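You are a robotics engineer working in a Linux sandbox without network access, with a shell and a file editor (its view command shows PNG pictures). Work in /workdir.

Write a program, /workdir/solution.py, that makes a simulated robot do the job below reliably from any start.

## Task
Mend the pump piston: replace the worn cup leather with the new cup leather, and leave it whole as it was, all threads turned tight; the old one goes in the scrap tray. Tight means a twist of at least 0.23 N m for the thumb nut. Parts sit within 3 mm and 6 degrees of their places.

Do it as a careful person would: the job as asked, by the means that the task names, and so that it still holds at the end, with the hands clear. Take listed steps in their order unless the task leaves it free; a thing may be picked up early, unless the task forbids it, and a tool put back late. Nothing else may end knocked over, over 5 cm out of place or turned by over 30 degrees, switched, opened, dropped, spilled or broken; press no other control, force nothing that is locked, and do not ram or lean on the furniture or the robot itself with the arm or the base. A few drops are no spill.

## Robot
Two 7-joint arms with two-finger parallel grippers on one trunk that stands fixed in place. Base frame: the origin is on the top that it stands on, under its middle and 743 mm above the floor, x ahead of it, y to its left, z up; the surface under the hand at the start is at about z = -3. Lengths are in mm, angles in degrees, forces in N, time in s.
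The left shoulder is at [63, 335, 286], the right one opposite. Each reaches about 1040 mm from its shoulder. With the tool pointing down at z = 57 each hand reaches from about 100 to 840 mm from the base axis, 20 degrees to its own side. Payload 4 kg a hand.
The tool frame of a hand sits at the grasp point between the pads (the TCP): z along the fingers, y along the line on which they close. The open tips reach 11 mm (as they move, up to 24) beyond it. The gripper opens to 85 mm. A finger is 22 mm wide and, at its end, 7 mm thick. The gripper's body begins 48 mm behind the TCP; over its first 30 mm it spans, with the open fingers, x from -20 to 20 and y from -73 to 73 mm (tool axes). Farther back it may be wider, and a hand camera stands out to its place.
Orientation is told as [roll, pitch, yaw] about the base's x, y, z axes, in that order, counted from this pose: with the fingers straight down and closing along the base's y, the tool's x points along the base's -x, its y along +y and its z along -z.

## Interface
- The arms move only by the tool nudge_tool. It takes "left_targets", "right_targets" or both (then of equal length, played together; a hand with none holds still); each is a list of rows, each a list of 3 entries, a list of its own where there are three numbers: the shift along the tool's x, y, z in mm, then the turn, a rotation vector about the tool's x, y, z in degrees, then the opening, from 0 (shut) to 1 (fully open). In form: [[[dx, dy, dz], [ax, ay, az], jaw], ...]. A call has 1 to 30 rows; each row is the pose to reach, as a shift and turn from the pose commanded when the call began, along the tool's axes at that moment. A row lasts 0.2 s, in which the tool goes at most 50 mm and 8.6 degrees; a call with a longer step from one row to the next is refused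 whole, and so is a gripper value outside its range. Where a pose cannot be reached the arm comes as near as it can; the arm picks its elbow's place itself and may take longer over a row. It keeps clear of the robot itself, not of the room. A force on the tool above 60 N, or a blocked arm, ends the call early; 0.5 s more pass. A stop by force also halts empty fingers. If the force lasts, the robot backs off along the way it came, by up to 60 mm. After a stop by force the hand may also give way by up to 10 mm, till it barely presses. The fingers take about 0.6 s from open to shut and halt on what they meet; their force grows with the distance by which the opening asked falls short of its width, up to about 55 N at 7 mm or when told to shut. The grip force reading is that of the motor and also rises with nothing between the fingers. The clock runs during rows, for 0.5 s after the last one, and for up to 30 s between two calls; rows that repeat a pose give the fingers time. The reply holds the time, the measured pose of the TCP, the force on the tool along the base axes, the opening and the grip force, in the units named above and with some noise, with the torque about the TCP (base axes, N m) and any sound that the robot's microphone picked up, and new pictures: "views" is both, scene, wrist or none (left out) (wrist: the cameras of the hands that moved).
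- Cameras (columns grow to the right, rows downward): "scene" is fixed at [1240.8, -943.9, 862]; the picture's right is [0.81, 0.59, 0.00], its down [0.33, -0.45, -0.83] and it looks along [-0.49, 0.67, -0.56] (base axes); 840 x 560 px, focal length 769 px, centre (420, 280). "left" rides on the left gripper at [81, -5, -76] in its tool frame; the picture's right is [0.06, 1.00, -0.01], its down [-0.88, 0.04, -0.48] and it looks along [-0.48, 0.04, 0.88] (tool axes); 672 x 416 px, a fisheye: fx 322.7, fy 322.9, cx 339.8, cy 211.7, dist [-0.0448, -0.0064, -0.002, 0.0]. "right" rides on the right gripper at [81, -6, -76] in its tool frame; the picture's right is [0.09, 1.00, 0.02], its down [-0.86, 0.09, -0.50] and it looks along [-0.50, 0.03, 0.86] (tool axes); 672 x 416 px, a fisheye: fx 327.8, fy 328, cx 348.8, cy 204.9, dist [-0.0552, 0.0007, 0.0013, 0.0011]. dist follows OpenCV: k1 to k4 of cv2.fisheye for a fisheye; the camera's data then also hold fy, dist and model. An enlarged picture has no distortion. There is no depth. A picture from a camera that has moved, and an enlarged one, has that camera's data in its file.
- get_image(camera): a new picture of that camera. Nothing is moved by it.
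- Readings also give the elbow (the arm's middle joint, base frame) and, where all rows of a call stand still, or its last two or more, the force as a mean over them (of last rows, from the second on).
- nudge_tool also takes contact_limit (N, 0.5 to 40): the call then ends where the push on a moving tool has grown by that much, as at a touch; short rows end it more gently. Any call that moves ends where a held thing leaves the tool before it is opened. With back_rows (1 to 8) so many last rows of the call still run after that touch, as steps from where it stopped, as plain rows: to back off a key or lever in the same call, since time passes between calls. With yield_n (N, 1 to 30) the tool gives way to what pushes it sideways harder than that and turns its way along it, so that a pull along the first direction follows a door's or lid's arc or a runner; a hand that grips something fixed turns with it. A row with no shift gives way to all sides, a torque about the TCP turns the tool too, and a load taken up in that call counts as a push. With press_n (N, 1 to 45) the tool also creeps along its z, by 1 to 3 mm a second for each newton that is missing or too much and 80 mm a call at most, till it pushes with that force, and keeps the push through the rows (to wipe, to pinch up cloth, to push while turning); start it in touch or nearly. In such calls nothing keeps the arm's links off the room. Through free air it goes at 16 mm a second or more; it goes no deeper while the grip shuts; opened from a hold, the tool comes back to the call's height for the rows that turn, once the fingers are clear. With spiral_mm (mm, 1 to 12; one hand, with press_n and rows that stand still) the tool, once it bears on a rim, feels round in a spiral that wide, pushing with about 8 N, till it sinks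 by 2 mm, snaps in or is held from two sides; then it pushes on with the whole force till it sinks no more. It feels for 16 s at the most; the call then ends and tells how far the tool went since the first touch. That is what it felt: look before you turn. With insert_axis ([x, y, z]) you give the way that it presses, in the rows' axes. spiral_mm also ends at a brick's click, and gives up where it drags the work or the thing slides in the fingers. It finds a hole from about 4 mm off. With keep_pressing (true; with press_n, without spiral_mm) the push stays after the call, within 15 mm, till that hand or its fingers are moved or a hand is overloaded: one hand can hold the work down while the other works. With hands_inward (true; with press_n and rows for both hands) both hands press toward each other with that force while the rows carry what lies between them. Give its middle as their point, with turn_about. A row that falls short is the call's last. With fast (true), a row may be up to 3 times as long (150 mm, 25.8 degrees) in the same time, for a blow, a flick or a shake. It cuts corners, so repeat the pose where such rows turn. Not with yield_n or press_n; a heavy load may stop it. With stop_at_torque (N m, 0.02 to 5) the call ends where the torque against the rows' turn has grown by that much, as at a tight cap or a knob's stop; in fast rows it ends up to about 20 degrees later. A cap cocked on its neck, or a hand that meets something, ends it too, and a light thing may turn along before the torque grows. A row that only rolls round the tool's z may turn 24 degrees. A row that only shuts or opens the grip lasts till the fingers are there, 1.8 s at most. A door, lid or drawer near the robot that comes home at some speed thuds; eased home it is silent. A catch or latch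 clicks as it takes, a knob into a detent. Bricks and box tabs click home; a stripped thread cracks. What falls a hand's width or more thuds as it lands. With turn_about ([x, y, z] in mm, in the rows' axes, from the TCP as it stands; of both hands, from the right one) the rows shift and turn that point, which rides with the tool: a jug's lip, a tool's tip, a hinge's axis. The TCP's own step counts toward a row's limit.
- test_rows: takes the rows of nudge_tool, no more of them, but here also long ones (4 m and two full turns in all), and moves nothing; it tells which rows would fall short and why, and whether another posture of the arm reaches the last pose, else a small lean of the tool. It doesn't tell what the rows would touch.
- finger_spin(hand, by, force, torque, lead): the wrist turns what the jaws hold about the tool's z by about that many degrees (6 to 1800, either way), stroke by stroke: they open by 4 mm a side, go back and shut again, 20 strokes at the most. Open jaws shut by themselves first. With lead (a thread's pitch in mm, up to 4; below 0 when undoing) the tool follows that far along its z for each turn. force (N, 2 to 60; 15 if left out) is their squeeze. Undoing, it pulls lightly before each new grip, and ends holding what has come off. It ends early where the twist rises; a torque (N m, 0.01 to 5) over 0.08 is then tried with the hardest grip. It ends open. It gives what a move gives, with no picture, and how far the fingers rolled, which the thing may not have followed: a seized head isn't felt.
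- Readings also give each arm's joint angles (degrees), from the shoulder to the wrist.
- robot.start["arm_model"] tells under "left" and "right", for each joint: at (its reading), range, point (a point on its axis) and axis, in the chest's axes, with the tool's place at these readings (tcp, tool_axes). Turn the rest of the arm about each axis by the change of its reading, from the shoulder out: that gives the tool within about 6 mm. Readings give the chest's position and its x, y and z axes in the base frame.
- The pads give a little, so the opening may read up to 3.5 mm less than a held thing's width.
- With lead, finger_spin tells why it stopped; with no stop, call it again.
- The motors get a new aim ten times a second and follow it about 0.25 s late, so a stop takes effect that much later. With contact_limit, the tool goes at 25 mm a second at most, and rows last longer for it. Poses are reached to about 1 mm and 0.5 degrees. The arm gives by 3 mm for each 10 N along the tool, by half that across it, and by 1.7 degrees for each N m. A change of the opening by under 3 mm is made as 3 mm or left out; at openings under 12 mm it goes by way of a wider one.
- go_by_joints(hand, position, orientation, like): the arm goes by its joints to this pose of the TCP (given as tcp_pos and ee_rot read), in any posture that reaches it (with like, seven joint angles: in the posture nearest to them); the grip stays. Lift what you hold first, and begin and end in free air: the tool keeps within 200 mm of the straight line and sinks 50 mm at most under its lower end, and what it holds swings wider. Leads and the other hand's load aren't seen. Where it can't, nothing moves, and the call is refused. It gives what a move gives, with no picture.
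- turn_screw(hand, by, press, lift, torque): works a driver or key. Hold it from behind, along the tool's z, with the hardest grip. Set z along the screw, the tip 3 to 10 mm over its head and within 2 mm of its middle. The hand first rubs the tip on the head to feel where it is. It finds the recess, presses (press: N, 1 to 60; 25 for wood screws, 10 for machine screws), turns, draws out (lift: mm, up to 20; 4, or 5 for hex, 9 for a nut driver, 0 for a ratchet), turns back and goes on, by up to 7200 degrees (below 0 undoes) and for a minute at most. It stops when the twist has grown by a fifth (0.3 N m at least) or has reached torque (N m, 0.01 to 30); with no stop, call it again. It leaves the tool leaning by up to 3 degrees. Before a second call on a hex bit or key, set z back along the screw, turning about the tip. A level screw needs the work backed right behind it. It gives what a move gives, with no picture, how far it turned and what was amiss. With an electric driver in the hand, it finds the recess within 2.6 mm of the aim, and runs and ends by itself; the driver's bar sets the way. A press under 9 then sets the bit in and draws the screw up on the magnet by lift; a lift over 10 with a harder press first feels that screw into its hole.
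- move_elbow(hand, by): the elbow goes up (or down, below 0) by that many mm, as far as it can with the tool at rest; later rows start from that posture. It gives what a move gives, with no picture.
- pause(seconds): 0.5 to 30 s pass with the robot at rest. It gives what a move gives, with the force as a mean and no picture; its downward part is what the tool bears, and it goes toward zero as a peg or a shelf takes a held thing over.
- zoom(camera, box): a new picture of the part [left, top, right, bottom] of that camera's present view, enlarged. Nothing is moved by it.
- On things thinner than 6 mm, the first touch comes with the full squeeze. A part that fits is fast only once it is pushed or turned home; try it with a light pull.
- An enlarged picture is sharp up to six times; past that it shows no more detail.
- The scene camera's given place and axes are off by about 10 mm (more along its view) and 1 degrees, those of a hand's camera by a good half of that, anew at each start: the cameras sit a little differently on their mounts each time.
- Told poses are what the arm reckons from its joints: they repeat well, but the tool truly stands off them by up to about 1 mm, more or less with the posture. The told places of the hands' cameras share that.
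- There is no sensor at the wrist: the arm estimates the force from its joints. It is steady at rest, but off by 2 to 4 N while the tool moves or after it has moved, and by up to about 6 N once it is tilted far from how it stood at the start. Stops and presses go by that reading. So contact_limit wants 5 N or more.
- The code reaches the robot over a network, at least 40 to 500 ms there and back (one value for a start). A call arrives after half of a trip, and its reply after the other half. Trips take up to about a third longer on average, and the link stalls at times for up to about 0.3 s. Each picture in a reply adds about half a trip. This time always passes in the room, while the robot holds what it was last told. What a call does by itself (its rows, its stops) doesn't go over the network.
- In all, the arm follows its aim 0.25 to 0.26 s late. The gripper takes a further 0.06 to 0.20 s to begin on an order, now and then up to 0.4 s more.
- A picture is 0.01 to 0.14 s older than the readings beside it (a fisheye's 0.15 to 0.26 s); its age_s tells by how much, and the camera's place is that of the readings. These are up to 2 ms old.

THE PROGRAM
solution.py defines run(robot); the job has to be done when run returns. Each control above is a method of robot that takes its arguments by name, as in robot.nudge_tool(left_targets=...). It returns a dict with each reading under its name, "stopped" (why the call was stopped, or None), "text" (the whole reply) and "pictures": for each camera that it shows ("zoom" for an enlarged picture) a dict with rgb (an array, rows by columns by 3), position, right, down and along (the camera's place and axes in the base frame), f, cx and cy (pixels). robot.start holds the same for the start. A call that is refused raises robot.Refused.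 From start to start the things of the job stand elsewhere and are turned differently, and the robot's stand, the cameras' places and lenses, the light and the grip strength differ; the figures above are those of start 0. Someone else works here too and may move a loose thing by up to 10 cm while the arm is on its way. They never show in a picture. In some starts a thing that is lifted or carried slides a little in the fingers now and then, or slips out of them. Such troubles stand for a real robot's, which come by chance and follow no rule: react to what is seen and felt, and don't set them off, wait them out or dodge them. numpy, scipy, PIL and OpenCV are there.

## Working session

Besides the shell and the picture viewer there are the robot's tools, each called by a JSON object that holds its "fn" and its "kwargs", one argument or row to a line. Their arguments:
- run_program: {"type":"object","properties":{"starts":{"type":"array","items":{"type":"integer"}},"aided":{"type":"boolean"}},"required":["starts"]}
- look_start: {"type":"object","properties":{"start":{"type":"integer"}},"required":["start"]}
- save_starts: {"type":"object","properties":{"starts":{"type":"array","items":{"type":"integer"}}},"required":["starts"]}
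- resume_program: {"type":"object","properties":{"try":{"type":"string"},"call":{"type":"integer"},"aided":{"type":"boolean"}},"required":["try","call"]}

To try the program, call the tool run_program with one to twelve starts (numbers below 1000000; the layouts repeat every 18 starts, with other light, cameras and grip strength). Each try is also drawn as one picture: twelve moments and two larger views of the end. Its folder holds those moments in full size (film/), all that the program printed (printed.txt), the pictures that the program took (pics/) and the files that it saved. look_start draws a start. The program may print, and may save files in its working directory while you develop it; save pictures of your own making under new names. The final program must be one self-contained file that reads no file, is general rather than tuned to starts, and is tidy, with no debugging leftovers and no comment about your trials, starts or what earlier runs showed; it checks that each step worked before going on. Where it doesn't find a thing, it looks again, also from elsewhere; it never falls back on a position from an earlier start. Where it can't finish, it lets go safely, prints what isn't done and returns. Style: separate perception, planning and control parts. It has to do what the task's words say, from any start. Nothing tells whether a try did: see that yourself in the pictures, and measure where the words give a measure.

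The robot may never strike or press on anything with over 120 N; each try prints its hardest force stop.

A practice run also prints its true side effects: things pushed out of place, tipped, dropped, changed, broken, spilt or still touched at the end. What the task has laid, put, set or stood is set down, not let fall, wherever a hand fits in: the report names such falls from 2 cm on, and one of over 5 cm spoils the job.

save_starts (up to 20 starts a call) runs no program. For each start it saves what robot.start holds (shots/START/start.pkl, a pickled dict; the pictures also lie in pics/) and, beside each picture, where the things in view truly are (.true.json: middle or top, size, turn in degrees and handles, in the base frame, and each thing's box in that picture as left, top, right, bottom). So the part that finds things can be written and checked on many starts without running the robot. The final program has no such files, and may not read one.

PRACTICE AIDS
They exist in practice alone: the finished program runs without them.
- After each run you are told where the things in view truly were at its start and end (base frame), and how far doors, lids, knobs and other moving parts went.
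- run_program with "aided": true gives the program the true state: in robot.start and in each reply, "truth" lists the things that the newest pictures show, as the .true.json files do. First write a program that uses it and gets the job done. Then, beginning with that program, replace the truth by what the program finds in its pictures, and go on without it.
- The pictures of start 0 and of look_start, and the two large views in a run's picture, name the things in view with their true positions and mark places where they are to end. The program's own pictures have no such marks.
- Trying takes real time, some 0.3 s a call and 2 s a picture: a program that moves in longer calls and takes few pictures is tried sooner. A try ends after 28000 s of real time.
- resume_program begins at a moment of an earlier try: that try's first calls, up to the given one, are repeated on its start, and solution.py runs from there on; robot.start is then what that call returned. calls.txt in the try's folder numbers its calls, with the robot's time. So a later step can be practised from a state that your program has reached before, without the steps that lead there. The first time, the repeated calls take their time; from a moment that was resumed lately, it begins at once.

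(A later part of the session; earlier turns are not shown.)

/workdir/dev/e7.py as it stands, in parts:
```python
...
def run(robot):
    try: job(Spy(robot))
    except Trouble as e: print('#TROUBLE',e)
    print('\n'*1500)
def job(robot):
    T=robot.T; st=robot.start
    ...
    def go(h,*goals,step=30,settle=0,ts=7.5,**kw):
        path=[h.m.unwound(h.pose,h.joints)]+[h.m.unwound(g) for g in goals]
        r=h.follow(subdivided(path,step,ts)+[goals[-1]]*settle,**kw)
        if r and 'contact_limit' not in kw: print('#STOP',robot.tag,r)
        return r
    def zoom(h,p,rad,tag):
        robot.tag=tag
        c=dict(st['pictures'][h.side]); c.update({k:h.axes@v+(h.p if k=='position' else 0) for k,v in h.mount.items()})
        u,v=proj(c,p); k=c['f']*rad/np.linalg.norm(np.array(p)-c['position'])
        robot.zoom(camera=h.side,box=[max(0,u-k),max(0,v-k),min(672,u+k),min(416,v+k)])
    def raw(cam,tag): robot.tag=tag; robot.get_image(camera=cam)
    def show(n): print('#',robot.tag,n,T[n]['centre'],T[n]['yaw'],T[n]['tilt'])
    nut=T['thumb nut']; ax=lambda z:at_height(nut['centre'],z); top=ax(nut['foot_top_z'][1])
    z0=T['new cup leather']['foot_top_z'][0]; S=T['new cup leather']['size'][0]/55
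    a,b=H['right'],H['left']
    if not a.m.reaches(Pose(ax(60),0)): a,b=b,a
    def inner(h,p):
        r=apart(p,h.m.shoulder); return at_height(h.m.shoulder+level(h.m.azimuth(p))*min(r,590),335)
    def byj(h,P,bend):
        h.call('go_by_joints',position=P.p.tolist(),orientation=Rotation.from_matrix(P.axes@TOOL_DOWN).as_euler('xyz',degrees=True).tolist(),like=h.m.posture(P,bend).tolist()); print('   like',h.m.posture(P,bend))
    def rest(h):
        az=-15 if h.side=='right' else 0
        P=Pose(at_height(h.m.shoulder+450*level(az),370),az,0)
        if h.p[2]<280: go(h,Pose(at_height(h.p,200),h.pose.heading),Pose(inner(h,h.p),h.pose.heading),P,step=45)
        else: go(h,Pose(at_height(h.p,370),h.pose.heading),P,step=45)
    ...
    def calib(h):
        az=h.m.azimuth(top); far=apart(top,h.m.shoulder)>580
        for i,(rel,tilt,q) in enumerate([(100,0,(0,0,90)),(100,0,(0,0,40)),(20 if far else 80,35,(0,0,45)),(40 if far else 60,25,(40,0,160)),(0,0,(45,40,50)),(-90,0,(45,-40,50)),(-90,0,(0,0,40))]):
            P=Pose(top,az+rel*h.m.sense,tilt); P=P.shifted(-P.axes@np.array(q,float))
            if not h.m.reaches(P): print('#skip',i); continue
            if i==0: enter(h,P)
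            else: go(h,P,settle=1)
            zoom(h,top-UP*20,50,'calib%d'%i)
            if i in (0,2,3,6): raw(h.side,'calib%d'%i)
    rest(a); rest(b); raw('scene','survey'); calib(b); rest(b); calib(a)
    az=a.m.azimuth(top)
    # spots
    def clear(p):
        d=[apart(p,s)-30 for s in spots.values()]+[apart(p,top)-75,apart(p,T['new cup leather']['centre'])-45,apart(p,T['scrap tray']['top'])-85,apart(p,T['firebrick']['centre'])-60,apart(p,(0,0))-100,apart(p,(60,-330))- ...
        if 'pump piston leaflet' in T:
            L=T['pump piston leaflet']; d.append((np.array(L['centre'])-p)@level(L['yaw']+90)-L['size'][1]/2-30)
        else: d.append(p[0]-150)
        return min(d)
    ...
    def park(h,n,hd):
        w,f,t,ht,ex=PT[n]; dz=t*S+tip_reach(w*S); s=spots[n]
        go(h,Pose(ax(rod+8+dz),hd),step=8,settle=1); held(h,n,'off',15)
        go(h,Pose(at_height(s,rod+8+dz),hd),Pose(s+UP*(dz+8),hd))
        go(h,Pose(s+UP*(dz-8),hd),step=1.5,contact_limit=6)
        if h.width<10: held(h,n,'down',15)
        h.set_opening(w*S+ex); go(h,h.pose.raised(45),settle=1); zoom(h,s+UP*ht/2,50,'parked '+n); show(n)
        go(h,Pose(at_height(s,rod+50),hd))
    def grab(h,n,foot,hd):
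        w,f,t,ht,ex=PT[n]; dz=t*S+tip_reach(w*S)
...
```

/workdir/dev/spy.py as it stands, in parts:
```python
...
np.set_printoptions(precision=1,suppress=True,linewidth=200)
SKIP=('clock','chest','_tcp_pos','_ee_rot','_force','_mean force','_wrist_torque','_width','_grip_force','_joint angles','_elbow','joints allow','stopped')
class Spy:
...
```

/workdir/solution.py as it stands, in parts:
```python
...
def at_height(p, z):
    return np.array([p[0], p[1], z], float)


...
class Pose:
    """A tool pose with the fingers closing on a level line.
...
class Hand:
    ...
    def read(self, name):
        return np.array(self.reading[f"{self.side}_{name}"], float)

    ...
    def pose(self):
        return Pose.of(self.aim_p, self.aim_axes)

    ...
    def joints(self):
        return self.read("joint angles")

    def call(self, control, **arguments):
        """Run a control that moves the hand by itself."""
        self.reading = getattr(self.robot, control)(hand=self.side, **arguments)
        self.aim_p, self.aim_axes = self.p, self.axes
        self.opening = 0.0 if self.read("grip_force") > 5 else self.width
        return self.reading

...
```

```bash
cd /workdir; grep ' r \[' runs/015_start3/printed.txt | sed 's/.* j \(\[[^]]*\]\).*/\1/' | uniq | head -32 | tr -d ' ' | tr '\n' ' '; grep -h pull runs/015_start*/printed.txt | cut -c7-11 | tr '\n' ' '; python3 - <<'EOF'
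s=open('dev/e7.py').read()
s=s.replace("nut=T['thumb nut'];","nut=dict(T['thumb nut']);")
s=s.replace("    def rest(h):","""    def elbow(h):
        if abs(h.joints[2])>20: h.call('move_elbow',by=300)
    def rest(h):""")
s=s.replace("rest(a); rest(b); raw('scene','survey'); calib(b); rest(b); calib(a)","""for h in (a,b):
        rest(h); byj(h,Pose(h.p,h.pose.heading),1)
    raw('scene','survey'); calib(a); elbow(a)""")
s=s.replace("        go(h,Pose(at_height(s,rod+50),hd))\n","        go(h,Pose(at_height(s,rod+50),hd)); elbow(h)\n")
s=s.replace("print('\\n'*1500)","print('.'*1500)")
open('dev/e7.py','w').write(s)
s=open('dev/spy.py').read().replace("'joints allow',","'joints allow','head pan',")
open('dev/spy.py','w').write(s)
EOF
cat dev/src/00* dev/src/20* dev/src/30* dev/spy.py dev/e7.py > solution.py; python3 -m py_compile solution.py
```

```text
[125,-19,121,82,16,88,34] [134,-23,136,73,15,90,-11] [154,-22,97,94,22,84,73] [166,-31,107,111,33,64,66] [170,-35,113,115,39,56,62] [140,-55,104,116,24,49,75] [116,-35,89,118,14,56,67] [175,-24,119,122,27,50,-34] [175,-26,116,121,29,51,-127] [173,-31,120,116,34,53,-123] [165,-47,96,115,51,69,-51] [166,-47,97,116,52,68,-52] [168,-50,101,118,56,64,-55] [168,-50,101,118,56,65,-55] [176,-34,122,118,39,50,-158] [168,-65,85,118,66,83,-55] [172,-81,70,118,72,102,46] [169,-46,104,118,53,62,-63] [175,-34,122,118,39,50,-157] [168,-66,84,118,66,84,-56] [172,-82,69,118,72,104,45] [169,-44,107,118,51,60,-61] [176,-34,123,118,38,49,-156] [168,-66,84,118,66,84,-56] [172,-81,69,118,72,104,45] [169,-44,107,118,51,59,-60] [175,-34,122,118,38,50,-156] [168,-66,84,118,66,84,-56] [172,-81,69,118,72,104,45] [169,-44,107,118,50,59,-60] [175,-34,122,118,38,50,-156] [168,-64,85,118,65,83,-55]  0.0  2.5  0.0  2.10  0.0  0.0  2.80  0.0  0.0  0.0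  2.90  2.0  2.70 
```

{"fn": "run_program", "kwargs": {
  "starts": [4,8,9],
  "aided": true
}}

```text
start 4: the program ran to its end; ended at 287 s after 163 calls; force stops 0; side effects: none; picture: runs/016_start4/film.png
truly, at the start (base frame, mm): new cup leather middle [571.0, -133.0, 4.0], turned 28.0 degrees; brass follower middle [434.0, -141.0, 38.0], turned 1.0 degrees; valve rubber middle [434.0, -141.0, 53.0], turned 1.0 degrees; valve weight middle [434.0, -141.0, 63.0], turned 1.0 degrees; valve cage middle [434.0, -141.0, 62.0], turned 1.0 degrees; thumb nut middle [434.0, -141.0, 99.0], turned -143.0 degrees; worn cup leather middle [434.0, -141.0, 31.0], turned 1.0 degrees; scrap tray top [745.0, -93.0, 0.0], turned 17.0 degrees; pump piston leaflet middle [409.0, 114.0, 131.0], turned -1.0 degrees; firebrick middle [211.0, -367.0, 7.0], turned 50.0 degrees; tallow crock middle [693.0, 252.0, 28.0], turned 53.0 degrees
truly, at the end (base frame, mm): new cup leather middle [571.0, -133.0, 4.0], turned 28.0 degrees; brass follower middle [435.0, -141.0, 38.0], turned 1.0 degrees; valve rubber middle [343.0, -218.0, -1.0], turned 2.0 degrees; valve weight middle [314.0, -141.0, 2.0], turned 2.0 degrees; valve cage middle [517.0, -225.0, 25.0], turned 0.0 degrees; thumb nut middle [341.0, -64.0, 3.0], turned -17.0 degrees; worn cup leather middle [435.0, -141.0, 31.0], turned 1.0 degrees; scrap tray top [745.0, -93.0, 0.0], turned 17.0 degrees; pump piston leaflet middle [409.0, 114.0, 131.0], turned -1.0 degrees; scrap tray middle [745.0, -93.0, 9.0], turned 17.0 degrees; firebrick middle [211.0, -367.0, 7.0], turned 50.0 degrees
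aim [ 413.7 -258.9  299.3] goal [ 417.2 -257.8  300. ]
  go_by_ 280.6 247 r [494.5, -446.7, 369.8] [0.0, 0.0, 165.0] F [0.6, 1.0, 0.7] T 0.07 w 80.0 0.1 j [-14, 19, 2, 72, -1, 89, 1]  
   like [-15.   18.8   0.   72.1   0.   89.1  -0. ]
  nudge_ 282.8 249 l [434.3, -141.7, 74.9] [0.5, 0.2, 81.5] F [1.4, -0.5, 3.2] T 0.17 w 9.6 56.4 j [41, 54, -22, 68, 19, 62, 35] stopped in row 9 (left hand): the arm was blocked (hand on something outside); the commanded pose is now the m ['stops so far: 1']
     aim [ 434.2 -141.8   74.9] goal [ 434.  -141.   151.2]
#STOP stack brass follower stopped in row 9 (left hand): the arm was blocked (hand on something outside); the commanded pose is now the measured one
# off brass follower brass follower [435.0, -141.0, 38.0] 1.0 0
  pause 286.4 252 r [494.5, -446.6, 370.1] [0.0, 0.1, 165.0] F [0.4, 0.97, 0.19] T 0.06 w 80.0 0.1 j [-14, 19, 2, 72, -1, 89, 1]  ['stops so far: 1']
# lost brass follower [435.0, -141.0, 38.0] 1.0 0
#TROUBLE lost brass follower
.........................................................................................................................................................................................................................................................................................................................................................................................................................................................................................................................................................................................................................................................................................................................................................................................................................................................................................................................................................................................................................................................................................................................................................................................................................................................................................................................................................................................................................................................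...................................................................................................

start 8: the program ran to its end; ended at 584 s after 284 calls; force stops 0; side effects: none; picture: runs/016_start8/film.png
truly, at the start (base frame, mm): new cup leather middle [652.0, -162.0, 1.0], turned -54.0 degrees; brass follower middle [566.0, -57.0, 36.0], turned 1.0 degrees; valve rubber middle [566.0, -57.0, 52.0], turned 1.0 degrees; valve weight middle [566.0, -57.0, 62.0], turned 1.0 degrees; valve cage middle [566.0, -57.0, 60.0], turned 1.0 degrees; thumb nut middle [566.0, -57.0, 98.0], turned 148.0 degrees; worn cup leather middle [566.0, -57.0, 28.0], turned 1.0 degrees; scrap tray top [845.0, -15.0, -4.0], turned 9.0 degrees; pump piston leaflet middle [457.0, 180.0, 121.0], turned 11.0 degrees; firebrick middle [399.0, -280.0, 3.0], turned 23.0 degrees
truly, at the end (base frame, mm): new cup leather middle [566.0, -57.0, 28.0], turned -48.0 degrees; brass follower middle [566.0, -57.0, 36.0], turned 13.0 degrees; valve rubber middle [567.0, -57.0, 52.0], turned 1.0 degrees; valve weight middle [567.0, -57.0, 62.0], turned 1.0 degrees; valve cage middle [566.0, -57.0, 60.0], turned 1.0 degrees; thumb nut middle [566.0, -57.0, 98.0], turned 36.0 degrees; worn cup leather middle [847.0, -15.0, 5.0], turned -76.0 degrees; scrap tray top [845.0, -15.0, -4.0], turned 9.0 degrees; pump piston leaflet middle [457.0, 180.0, 121.0], turned 11.0 degrees; firebrick middle [399.0, -280.0, 3.0], turned 23.0 degrees; scrap tray middle [845.0, -15.0, 6.0], turned 9.0 degrees
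483 r [566.2, -57.3, 117.7] [0.1, 0.2, -31.5] F [1.0, 0.4, -2.7] T 0.02 w 40.9 0.1 j [0, 65, -70, 72, 59, 81, 84]  
     aim [566.  -57.1 118. ] goal [566.  -57.  118.1]
# spin thumb nut [566.0, -57.0, 100.0] -78.0 0
  nudge_ 532.4 486 r [565.9, -56.1, 117.8] [0.1, 0.2, -31.7] F [2.02, 1.61, -2.28] T 0.07 w 30.8 42.7 j [0, 65, -70, 72, 59, 81, 83]  
  finger 579.3 555 r [566.5, -56.5, 115.2] [0.1, -0.7, 141.6] F [1.22, 0.72, -0.72] T 0.14 w 46.8 0.0 j [28, 46, 1, 73, -1, 61, -66] the twist at the wrist rose to the torque asked for ['fingers rolled: 580.0', 'strokes: 5']
# spin thumb nut [566.0, -57.0, 98.0] 36.0 0
  nudge_ 581.2 557 r [566.5, -56.5, 115.2] [0.1, -0.7, 141.6] F [1.33, 0.69, -0.53] T 0.16 w 70.7 0.1 j [28, 46, 1, 73, -1, 61, -66]  
  nudge_ 583.0 558 r [566.3, -56.3, 155.6] [0.1, -0.7, 141.6] F [1.1, 0.3, -2.3] T 0.16 w 70.7 0.1 j [28, 44, 1, 70, -1, 67, -66]  
     aim [566.5 -56.5 155.3] goal [566.5 -56.5 155.2]
# built thumb nut thumb nut [566.0, -57.0, 98.0] 36.0 0
.........................................................................................................................................................................................................................................................................................................................................................................................................................................................................................................................................................................................................................................................................................................................................................................................................................................................................................................................................................................................................................................................................................................................................................................................................................................................................................................................................................................................................................................................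...................................................................................................

start 9: the program crashed; ended at 297 s after 151 calls; force stops 1, the hardest at 60 N; side effects: piston body is still touched; picture: runs/016_start9/film.png
truly, at the start (base frame, mm): new cup leather middle [545.0, -238.0, 6.0], turned 89.0 degrees; brass follower middle [556.0, -128.0, 41.0], turned 4.0 degrees; valve rubber middle [556.0, -128.0, 57.0], turned 4.0 degrees; valve weight middle [556.0, -128.0, 67.0], turned 4.0 degrees; valve cage middle [556.0, -128.0, 65.0], turned 4.0 degrees; thumb nut middle [556.0, -128.0, 103.0], turned 123.0 degrees; worn cup leather middle [556.0, -128.0, 34.0], turned 4.0 degrees; scrap tray top [777.0, -82.0, 2.0], turned -37.0 degrees; pump piston leaflet middle [488.0, 177.0, 126.0], turned -10.0 degrees; firebrick middle [347.0, -353.0, 9.0], turned 46.0 degrees
truly, at the end (base frame, mm): new cup leather middle [543.0, -243.0, 6.0], turned 87.0 degrees; brass follower middle [556.0, -128.0, 41.0], turned 2.0 degrees; valve rubber middle [444.0, -87.0, 2.0], turned 5.0 degrees; valve weight middle [497.0, -25.0, 4.0], turned 5.0 degrees; valve cage middle [649.0, -52.0, 28.0], turned 5.0 degrees; thumb nut middle [577.0, -11.0, 5.0], turned 17.0 degrees; worn cup leather middle [556.0, -127.0, 34.0], turned 2.0 degrees; scrap tray top [777.0, -82.0, 2.0], turned -37.0 degrees; scrap tray middle [777.0, -82.0, 11.0], turned -37.0 degrees; firebrick middle [347.0, -353.0, 9.0], turned 46.0 degrees; pump piston leaflet middle [488.0, 177.0, 126.0], turned -10.0 degrees
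so far: 1']
     aim [ 555.9 -128.5   77.9] goal [ 556.1 -128.4  117.6]
#STOP stack brass follower stopped in row 11 (left hand): the arm was blocked (hand on the other arm); the commanded pose is now the measured one
  nudge_ 294.6 277 r [553.7, -136.7, 40.5] [-0.3, 73.0, -102.8] F [-0.68, -0.23, 0.52] T -0.17 w 80.1 0.0 j [-16, 69, -5, 102, 96, -69, -10]  ['stops so far: 1']
  nudge_ 296.2 279 r [545.8, -166.6, 26.2] [-1.2, 63.6, -104.2] F [0.7, 2.1, 0.7] T 0.01 w 80.1 0.0 j [-16, 64, -3, 105, 98, -62, -13] stopped in row 4 (right hand): the force on the tool passed its limit at 60 N (the readings are from after the ['stops so far: 2, the hardest at 60 N']
     aim [ 545.8 -166.6   26.2] goal [ 529.8 -243.   300. ]
#STOP stack brass follower stopped in row 4 (right hand): the force on the tool passed its limit at 60 N (the readings are from after the stop) (hand on the other arm); the commanded pose is now the measured one
Traceback (most recent call last):
  File "solution.py", line 323, in run
    try: job(Spy(robot))
         ~~~^^^^^^^^^^^^
  File "solution.py", line 434, in job
    R.set_opening(80); go(R,B.raised(20),B.raised(120),ST,step=20); byj(R,Pose(at_height(R.m.shoulder+450*level(-15),370),-15),1)
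                                                                    ~~~^^^^^^^^^^^^^^^^^^^^^^^^^^^^^^^^^^^^^^^^^^^^^^^^^^^^^^^^^^
  File "solution.py", line 350, in byj
    h.call('go_by_joints',position=P.p.tolist(),orientation=Rotation.from_matrix(P.axes@TOOL_DOWN).as_euler('xyz',degrees=True).tolist(),like=h.m.posture(P,bend).tolist()); print('   like',h.m.posture(P,bend))
    ~~~~~~^^^^^^^^^^^^^^^^^^^^^^^^^^^^^^^^^^^^^^^^^^^^^^^^^^^^^^^^^^^^^^^^^^^^^^^^^^^^^^^^^^^^^^^^^^^^^^^^^^^^^^^^^^^^^^^^^^^^^^^^^^^^^^^^^^^^^^^^^^^^^^^^^^^^^^^^^^^^^^^^^
  File "solution.py", line 242, in call
    self.reading = getattr(self.robot, control)(hand=self.side, **arguments)
                   ~~~~~~~~~~~~~~~~~~~~~~~~~~~~^^^^^^^^^^^^^^^^^^^^^^^^^^^^^
  File "solution.py", line 303, in f
    r=getattr(s.r,name)(**kw)
Refused: it found no way there; nothing moved
```

```bash
cd /workdir; for d in runs/016*; do echo $d; grep '^#[A-Zs]\|^# miss\|^# nut\|finger\|^# spin\|^# built\|^# lost\|sound\|reach' $d/printed.txt | sed 's/F \[.*j \[[^]]*\]//' | cut -c1-190 | head -30; done
```

```text
runs/016_start4
  move_e 176.4 150 r [342.0, -63.8, 155.4] [0.0, -0.1, -153.2]   ['right hand out of reach, approached as far as the arm can: row 1']
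#STOP stack brass follower stopped in row 9 (left hand): the arm was blocked (hand on something outside); the commanded pose is now the measured one
# lost brass follower [435.0, -141.0, 38.0] 1.0 0
#TROUBLE lost brass follower
runs/016_start8
  move_e 170.3 133 r [658.0, 20.6, 155.4] [0.1, 0.0, -151.5]   ['right hand out of reach, approached as far as the arm can: row 1']
# miss new cup leather -3.1264498550866477
# built new cup leather new cup leather [566.0, -57.0, 28.0] -48.0 0
# miss brass follower 0.28120950375405585
# built brass follower brass follower [566.0, -57.0, 36.0] 13.0 0
# miss valve rubber -0.11272333428256331
# built valve rubber valve rubber [567.0, -57.0, 52.0] 1.0 0
# miss valve weight -0.3684893265054825
# built valve weight valve weight [567.0, -57.0, 62.0] 1.0 0
# miss valve cage -0.12466676339080607
# built valve cage valve cage [566.0, -57.0, 60.0] 1.0 0
# nut sits -7.237230070151654
# spin thumb nut [566.0, -57.0, 105.0] 32.0 0
# spin thumb nut [566.0, -57.0, 104.0] 153.0 0
# spin thumb nut [566.0, -57.0, 100.0] -78.0 0
  finger 579.3 555 r [566.5, -56.5, 115.2] [0.1, -0.7, 141.6]  the twist at the wrist rose to the torque asked for ['fingers rolled: 580.0', 'strokes: 5']
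# spin thumb nut [566.0, -57.0, 98.0] 36.0 0
# built thumb nut thumb nut [566.0, -57.0, 98.0] 36.0 0
runs/016_start9
  move_e 41.5 32 r [556.4, -128.2, 151.3] [-0.2, -0.1, 112.4]   ['right hand out of reach, approached as far as the arm can: row 1']
  move_e 191.2 162 r [576.7, -10.1, 159.4] [-0.1, 0.1, -157.8]   ['right hand out of reach, approached as far as the arm can: row 1']
#STOP stack brass follower stopped in row 11 (left hand): the arm was blocked (hand on the other arm); the commanded pose is now the measured one
#STOP stack brass follower stopped in row 4 (right hand): the force on the tool passed its limit at 60 N (the readings are from after the stop) (hand on the other arm); the commanded pose is
```

```bash
cd /workdir && ls && ls dev dev/src && cat dev/src/00_geometry.py dev/src/20_planning.py dev/src/30_control.py
```

```text
__pycache__
dev
mont.py
pics
runs
shots
solution.py
start0
dev:
base.py
e1.py
e2.py
e3.py
e4.py
e5.py
e6.py
e7.py
e8.py
spy.py
src
t_kin.py

dev/src:
00_geometry.py
20_planning.py
30_control.py
"""Mend the pump piston: take the stack off its rod, swap the cup leather, build it up again.

The file has five parts: geometry, perception, planning, control and the job itself.
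Lengths are in mm, angles in degrees, forces in N, all in the robot's base frame.
"""
import itertools
from dataclasses import dataclass, replace
from functools import cached_property

import cv2
import numpy as np
from scipy import ndimage
from scipy.optimize import least_squares
from scipy.spatial.transform import Rotation

# ======================================================================================
# Geometry
# ======================================================================================

UP = np.array([0.0, 0.0, 1.0])
FULL_OPENING = 85.0


class Trouble(Exception):
    """A step did not work."""


def unit(v):
    return v / (np.linalg.norm(v, axis=-1, keepdims=True) + 1e-12)


def wrap(angle, period=360.0):
    return (angle + period / 2) % period - period / 2


def bearing(v):
    return float(np.degrees(np.arctan2(v[1], v[0])))


def level(heading):
    """The level unit vector of a bearing."""
    return np.array([np.cos(np.radians(heading)), np.sin(np.radians(heading)), 0.0])


def at_height(p, z):
    return np.array([p[0], p[1], z], float)


def apart(a, b):
    """The distance of two points as seen from above."""
    return float(np.hypot(a[0] - b[0], a[1] - b[1]))


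def angle_between(a, b):
    return float(np.degrees(np.arccos(np.clip(unit(a) @ unit(b), -1, 1))))


def turn(vector):
    return Rotation.from_rotvec(vector, degrees=True).as_matrix()


def turn_vector(matrix):
    return Rotation.from_matrix(matrix).as_rotvec(degrees=True)


def across(axis):
    """Two unit vectors at right angles to an axis and to each other."""
    first = unit(np.cross(np.eye(3)[np.argmin(np.abs(axis))], axis))
    return first, np.cross(axis, first)


@dataclass(frozen=True, eq=False)
class Pose:
    """A tool pose with the fingers closing on a level line.

    The hand's camera lies toward heading; tilt swings the fingertips from straight down
    toward heading.
    """
    p: np.ndarray
    heading: float
    tilt: float = 0.0

    @cached_property
    def axes(self):
        ahead, t = level(self.heading), np.radians(self.tilt)
        x, z = np.cos(t) * ahead + np.sin(t) * UP, np.sin(t) * ahead - np.cos(t) * UP
        return np.column_stack([x, level(self.heading - 90), z])

    @staticmethod
    def of(p, axes):
        return Pose(p, bearing(axes[:, 1]) + 90, bearing([-axes[2, 2], axes[2, 0]]))

    def shifted(self, by):
        return replace(self, p=self.p + by)

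    def raised(self, by):
        return self.shifted(by * UP)


def tip_reach(opening):
    """How far the fingertips stand beyond the TCP; they swing on links of 57 mm."""
    return float(np.sqrt(57.15 ** 2 - (opening / 2 - 5.4) ** 2) - 32.9)


def hand_boxes(opening):
    """The hand as boxes (low corner, high corner) in the tool frame."""
    half, tip = opening / 2, tip_reach(opening)
    finger = [((-11, half, tip - 38), (11, half + 7, tip)),
              ((-8, half + 7, tip - 38), (8, half + 13, tip - 6)),
              ((-14, half + 1, tip - 54), (14, half + 32, tip - 37)),
              ((-14, min(half, 20), -84), (14, 62 + half / 4, tip - 54))]
    mirrored = [((a[0], -b[1], a[2]), (b[0], -a[1], b[2])) for a, b in finger]
    body = [((-20, -42, -90), (20, 42, -48)), ((-40, -40, -140), (40, 40, -88)),
            ((38, -16, -110), (95, 16, -70)), ((-58, -20, -112), (-35, 20, -70)),
            ((35, -48, -152), (82, 48, -126))]
    return np.array(finger + mirrored + body, float)


# ======================================================================================
# Planning
# ======================================================================================

def subdivided(path, step, turn_step=7.5):
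    """The poses along a path, without its first, at most a step apart."""
    poses = []
    for a, b in zip(path, path[1:]):
        swing = np.hypot(b.heading - a.heading, b.tilt - a.tilt)
        count = int(max(np.linalg.norm(b.p - a.p) / step, swing / turn_step)) + 1
        poses += [between(a, b, (k + 1) / count) for k in range(count)]
    return poses


def between(a, b, share):
    return Pose(a.p + share * (b.p - a.p), a.heading + share * (b.heading - a.heading),
                a.tilt + share * (b.tilt - a.tilt))


class ArmModel:
    """What an arm reaches with its elbow up, and where its links are then."""

    def __init__(self, start, side):
        model = start["arm_model"][side]
        chest, chest_axes = np.array(start["chest position"]), np.array(start["chest axes"])
        points = chest + np.array(model["point"]) @ chest_axes
        self.shoulder = at_height(points[0], points[1][2])
        self.upper = np.linalg.norm(points[3] - points[1])
        self.fore = np.linalg.norm(points[5] - points[3])
        self.hand = np.linalg.norm(chest + np.array(model["tcp"]) @ chest_axes - points[5])
        self.sense = float(np.sign(model["axis"][0][2]))

    def azimuth(self, p):
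        return bearing(p - self.shoulder)

    def unwound(self, pose, joints=None):
        """The pose with its heading counted so that turning to it keeps off the wrist's stop."""
        middle = self.azimuth(pose.p)
        if joints is not None:
            middle += self.sense * (joints[6] + joints[4] * np.cos(np.radians(joints[5])))
        return replace(pose, heading=middle + wrap(pose.heading - middle))

    def links(self, pose):
        """The places of the elbow and the wrist, or None out of reach."""
        wrist = pose.p - self.hand * pose.axes[:, 2]
        span = np.linalg.norm(wrist - self.shoulder)
        if not 270 < span < self.upper + self.fore - 8 or apart(wrist, self.shoulder) < 150:
            return None
        way = (wrist - self.shoulder) / span
        along = (self.upper ** 2 - self.fore ** 2 + span ** 2) / (2 * span)
        rise = unit(UP - way * way[2]) * np.sqrt(self.upper ** 2 - along ** 2)
        return self.shoulder + along * way + rise, wrist

    def posture(self, pose, bend=1):
        """The seven joint angles at a pose, with the wrist bent one way (1) or the other (-1)."""
        links = self.links(pose)
        if links is None:
            return None
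        elbow, wrist = links
        azimuth = self.azimuth(wrist)
        upper, fore, side = unit(elbow - self.shoulder), unit(wrist - elbow), level(azimuth + 90)
        x, y, z = pose.axes.T
        under = np.cross(side, fore)
        roll = bearing([bend * z @ under, -bend * z @ side])
        bent = np.cos(np.radians(roll)) * under - np.sin(np.radians(roll)) * side
        hinge = np.cross(fore, bent)
        return np.array([self.sense * azimuth, bearing([upper[2], upper @ level(azimuth)]), 0.0,
                         angle_between(upper, fore), self.sense * roll, bearing([z @ fore, z @ bent]),
                         self.sense * bearing([-y @ hinge, x @ hinge])])

    def reaches(self, pose):
        joints = self.posture(pose)
        return joints is not None and abs(joints[1]) < 115 and abs(joints[5]) < 108


# ======================================================================================
# Control
# ======================================================================================

TOOL_DOWN = np.diag([-1.0, 1.0, -1.0])


class Hand:
    """One arm with its gripper. Rows count from the commanded pose, so that is kept here."""

    MAX_ROWS = 30
    MAX_CALL_TURN = 150

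    def __init__(self, robot, side):
        self.robot, self.side = robot, side
        self.reading = robot.start
        self.opening = min(self.width, FULL_OPENING)
        self.aim_p, self.aim_axes = self.p, self.axes

    def read(self, name):
        return np.array(self.reading[f"{self.side}_{name}"], float)

    @property
    def p(self):
        return self.read("tcp_pos")

    @property
    def axes(self):
        return Rotation.from_euler("xyz", self.read("ee_rot"), degrees=True).as_matrix() @ TOOL_DOWN

    @property
    def pose(self):
        return Pose.of(self.aim_p, self.aim_axes)

    @property
    def width(self):
        return float(self.read("width"))

    @property
    def force(self):
        return self.read("mean force" if f"{self.side}_mean force" in self.reading else "force")

    @property
    def joints(self):
        return self.read("joint angles")

    def call(self, control, **arguments):
        """Run a control that moves the hand by itself."""
        self.reading = getattr(self.robot, control)(hand=self.side, **arguments)
        self.aim_p, self.aim_axes = self.p, self.axes
        self.opening = 0.0 if self.read("grip_force") > 5 else self.width
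        return self.reading

    def follow(self, poses, bound=False, **options):
        """Go through poses, one row each. Returns why the motion was stopped, or None."""
        poses = list(poses)
        while poses:
            rows = list(itertools.takewhile(lambda row: np.linalg.norm(row[1]) < self.MAX_CALL_TURN,
                                            map(self._row, poses[:self.MAX_ROWS])))
            batch, poses = poses[:len(rows)], poses[len(rows):]
            self.reading = self.robot.nudge_tool(**{f"{self.side}_targets": rows}, **options)
            stopped = self.reading["stopped"]
            if "out of reach" in self.reading["text"]:
                stopped = stopped or "out of reach"
            self._keep_aim(batch, stopped or "press_n" in options, bound)
            print('     aim', self.aim_p, 'goal', batch[-1].p)
            if stopped:
                return stopped
        return None

    def _row(self, pose):
        return [(self.aim_axes.T @ (pose.p - self.aim_p)).tolist(),
                turn_vector(self.aim_axes.T @ pose.axes).tolist(),
                float(np.clip(self.opening / FULL_OPENING, 0, 1))]

    def _keep_aim(self, batch, cut_short, bound):
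        """Reckon the commanded pose after a call, and draw it toward the measured one."""
        if cut_short:
            last = min(batch, key=lambda pose: np.linalg.norm(pose.p - self.p))
            way = unit(batch[-1].p - self.aim_p)
            aim = last.p + way * (way @ (self.p - last.p))
        else:
            last, aim = batch[-1], batch[-1].p
        miss, twist = self.p - aim, turn_vector(self.axes @ last.axes.T)
        if bound:
            miss, twist = np.zeros(3), np.zeros(3)
        self.aim_p = aim + miss * (0.25 if np.linalg.norm(miss) < 2.5 else 1.0)
        self.aim_axes = turn(twist * (0.25 if np.linalg.norm(twist) < 1.2 else 1.0)) @ last.axes

    def go(self, *goals, step=30.0, settle=0, **options):
        """Go through goals on straight lines; a goal's heading counts from the one before."""
        start = self.pose
        start = replace(start, heading=goals[0].heading - wrap(goals[0].heading - start.heading))
        return self.follow(subdivided([start, *goals], step) + [goals[-1]] * settle, **options)

    def set_opening(self, opening):
        self.opening = float(np.clip(opening, 0, FULL_OPENING))
        row = [[0, 0, 0], [0, 0, 0], self.opening / FULL_OPENING]
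        self.reading = self.robot.nudge_tool(**{f"{self.side}_targets": [row, row]})
```

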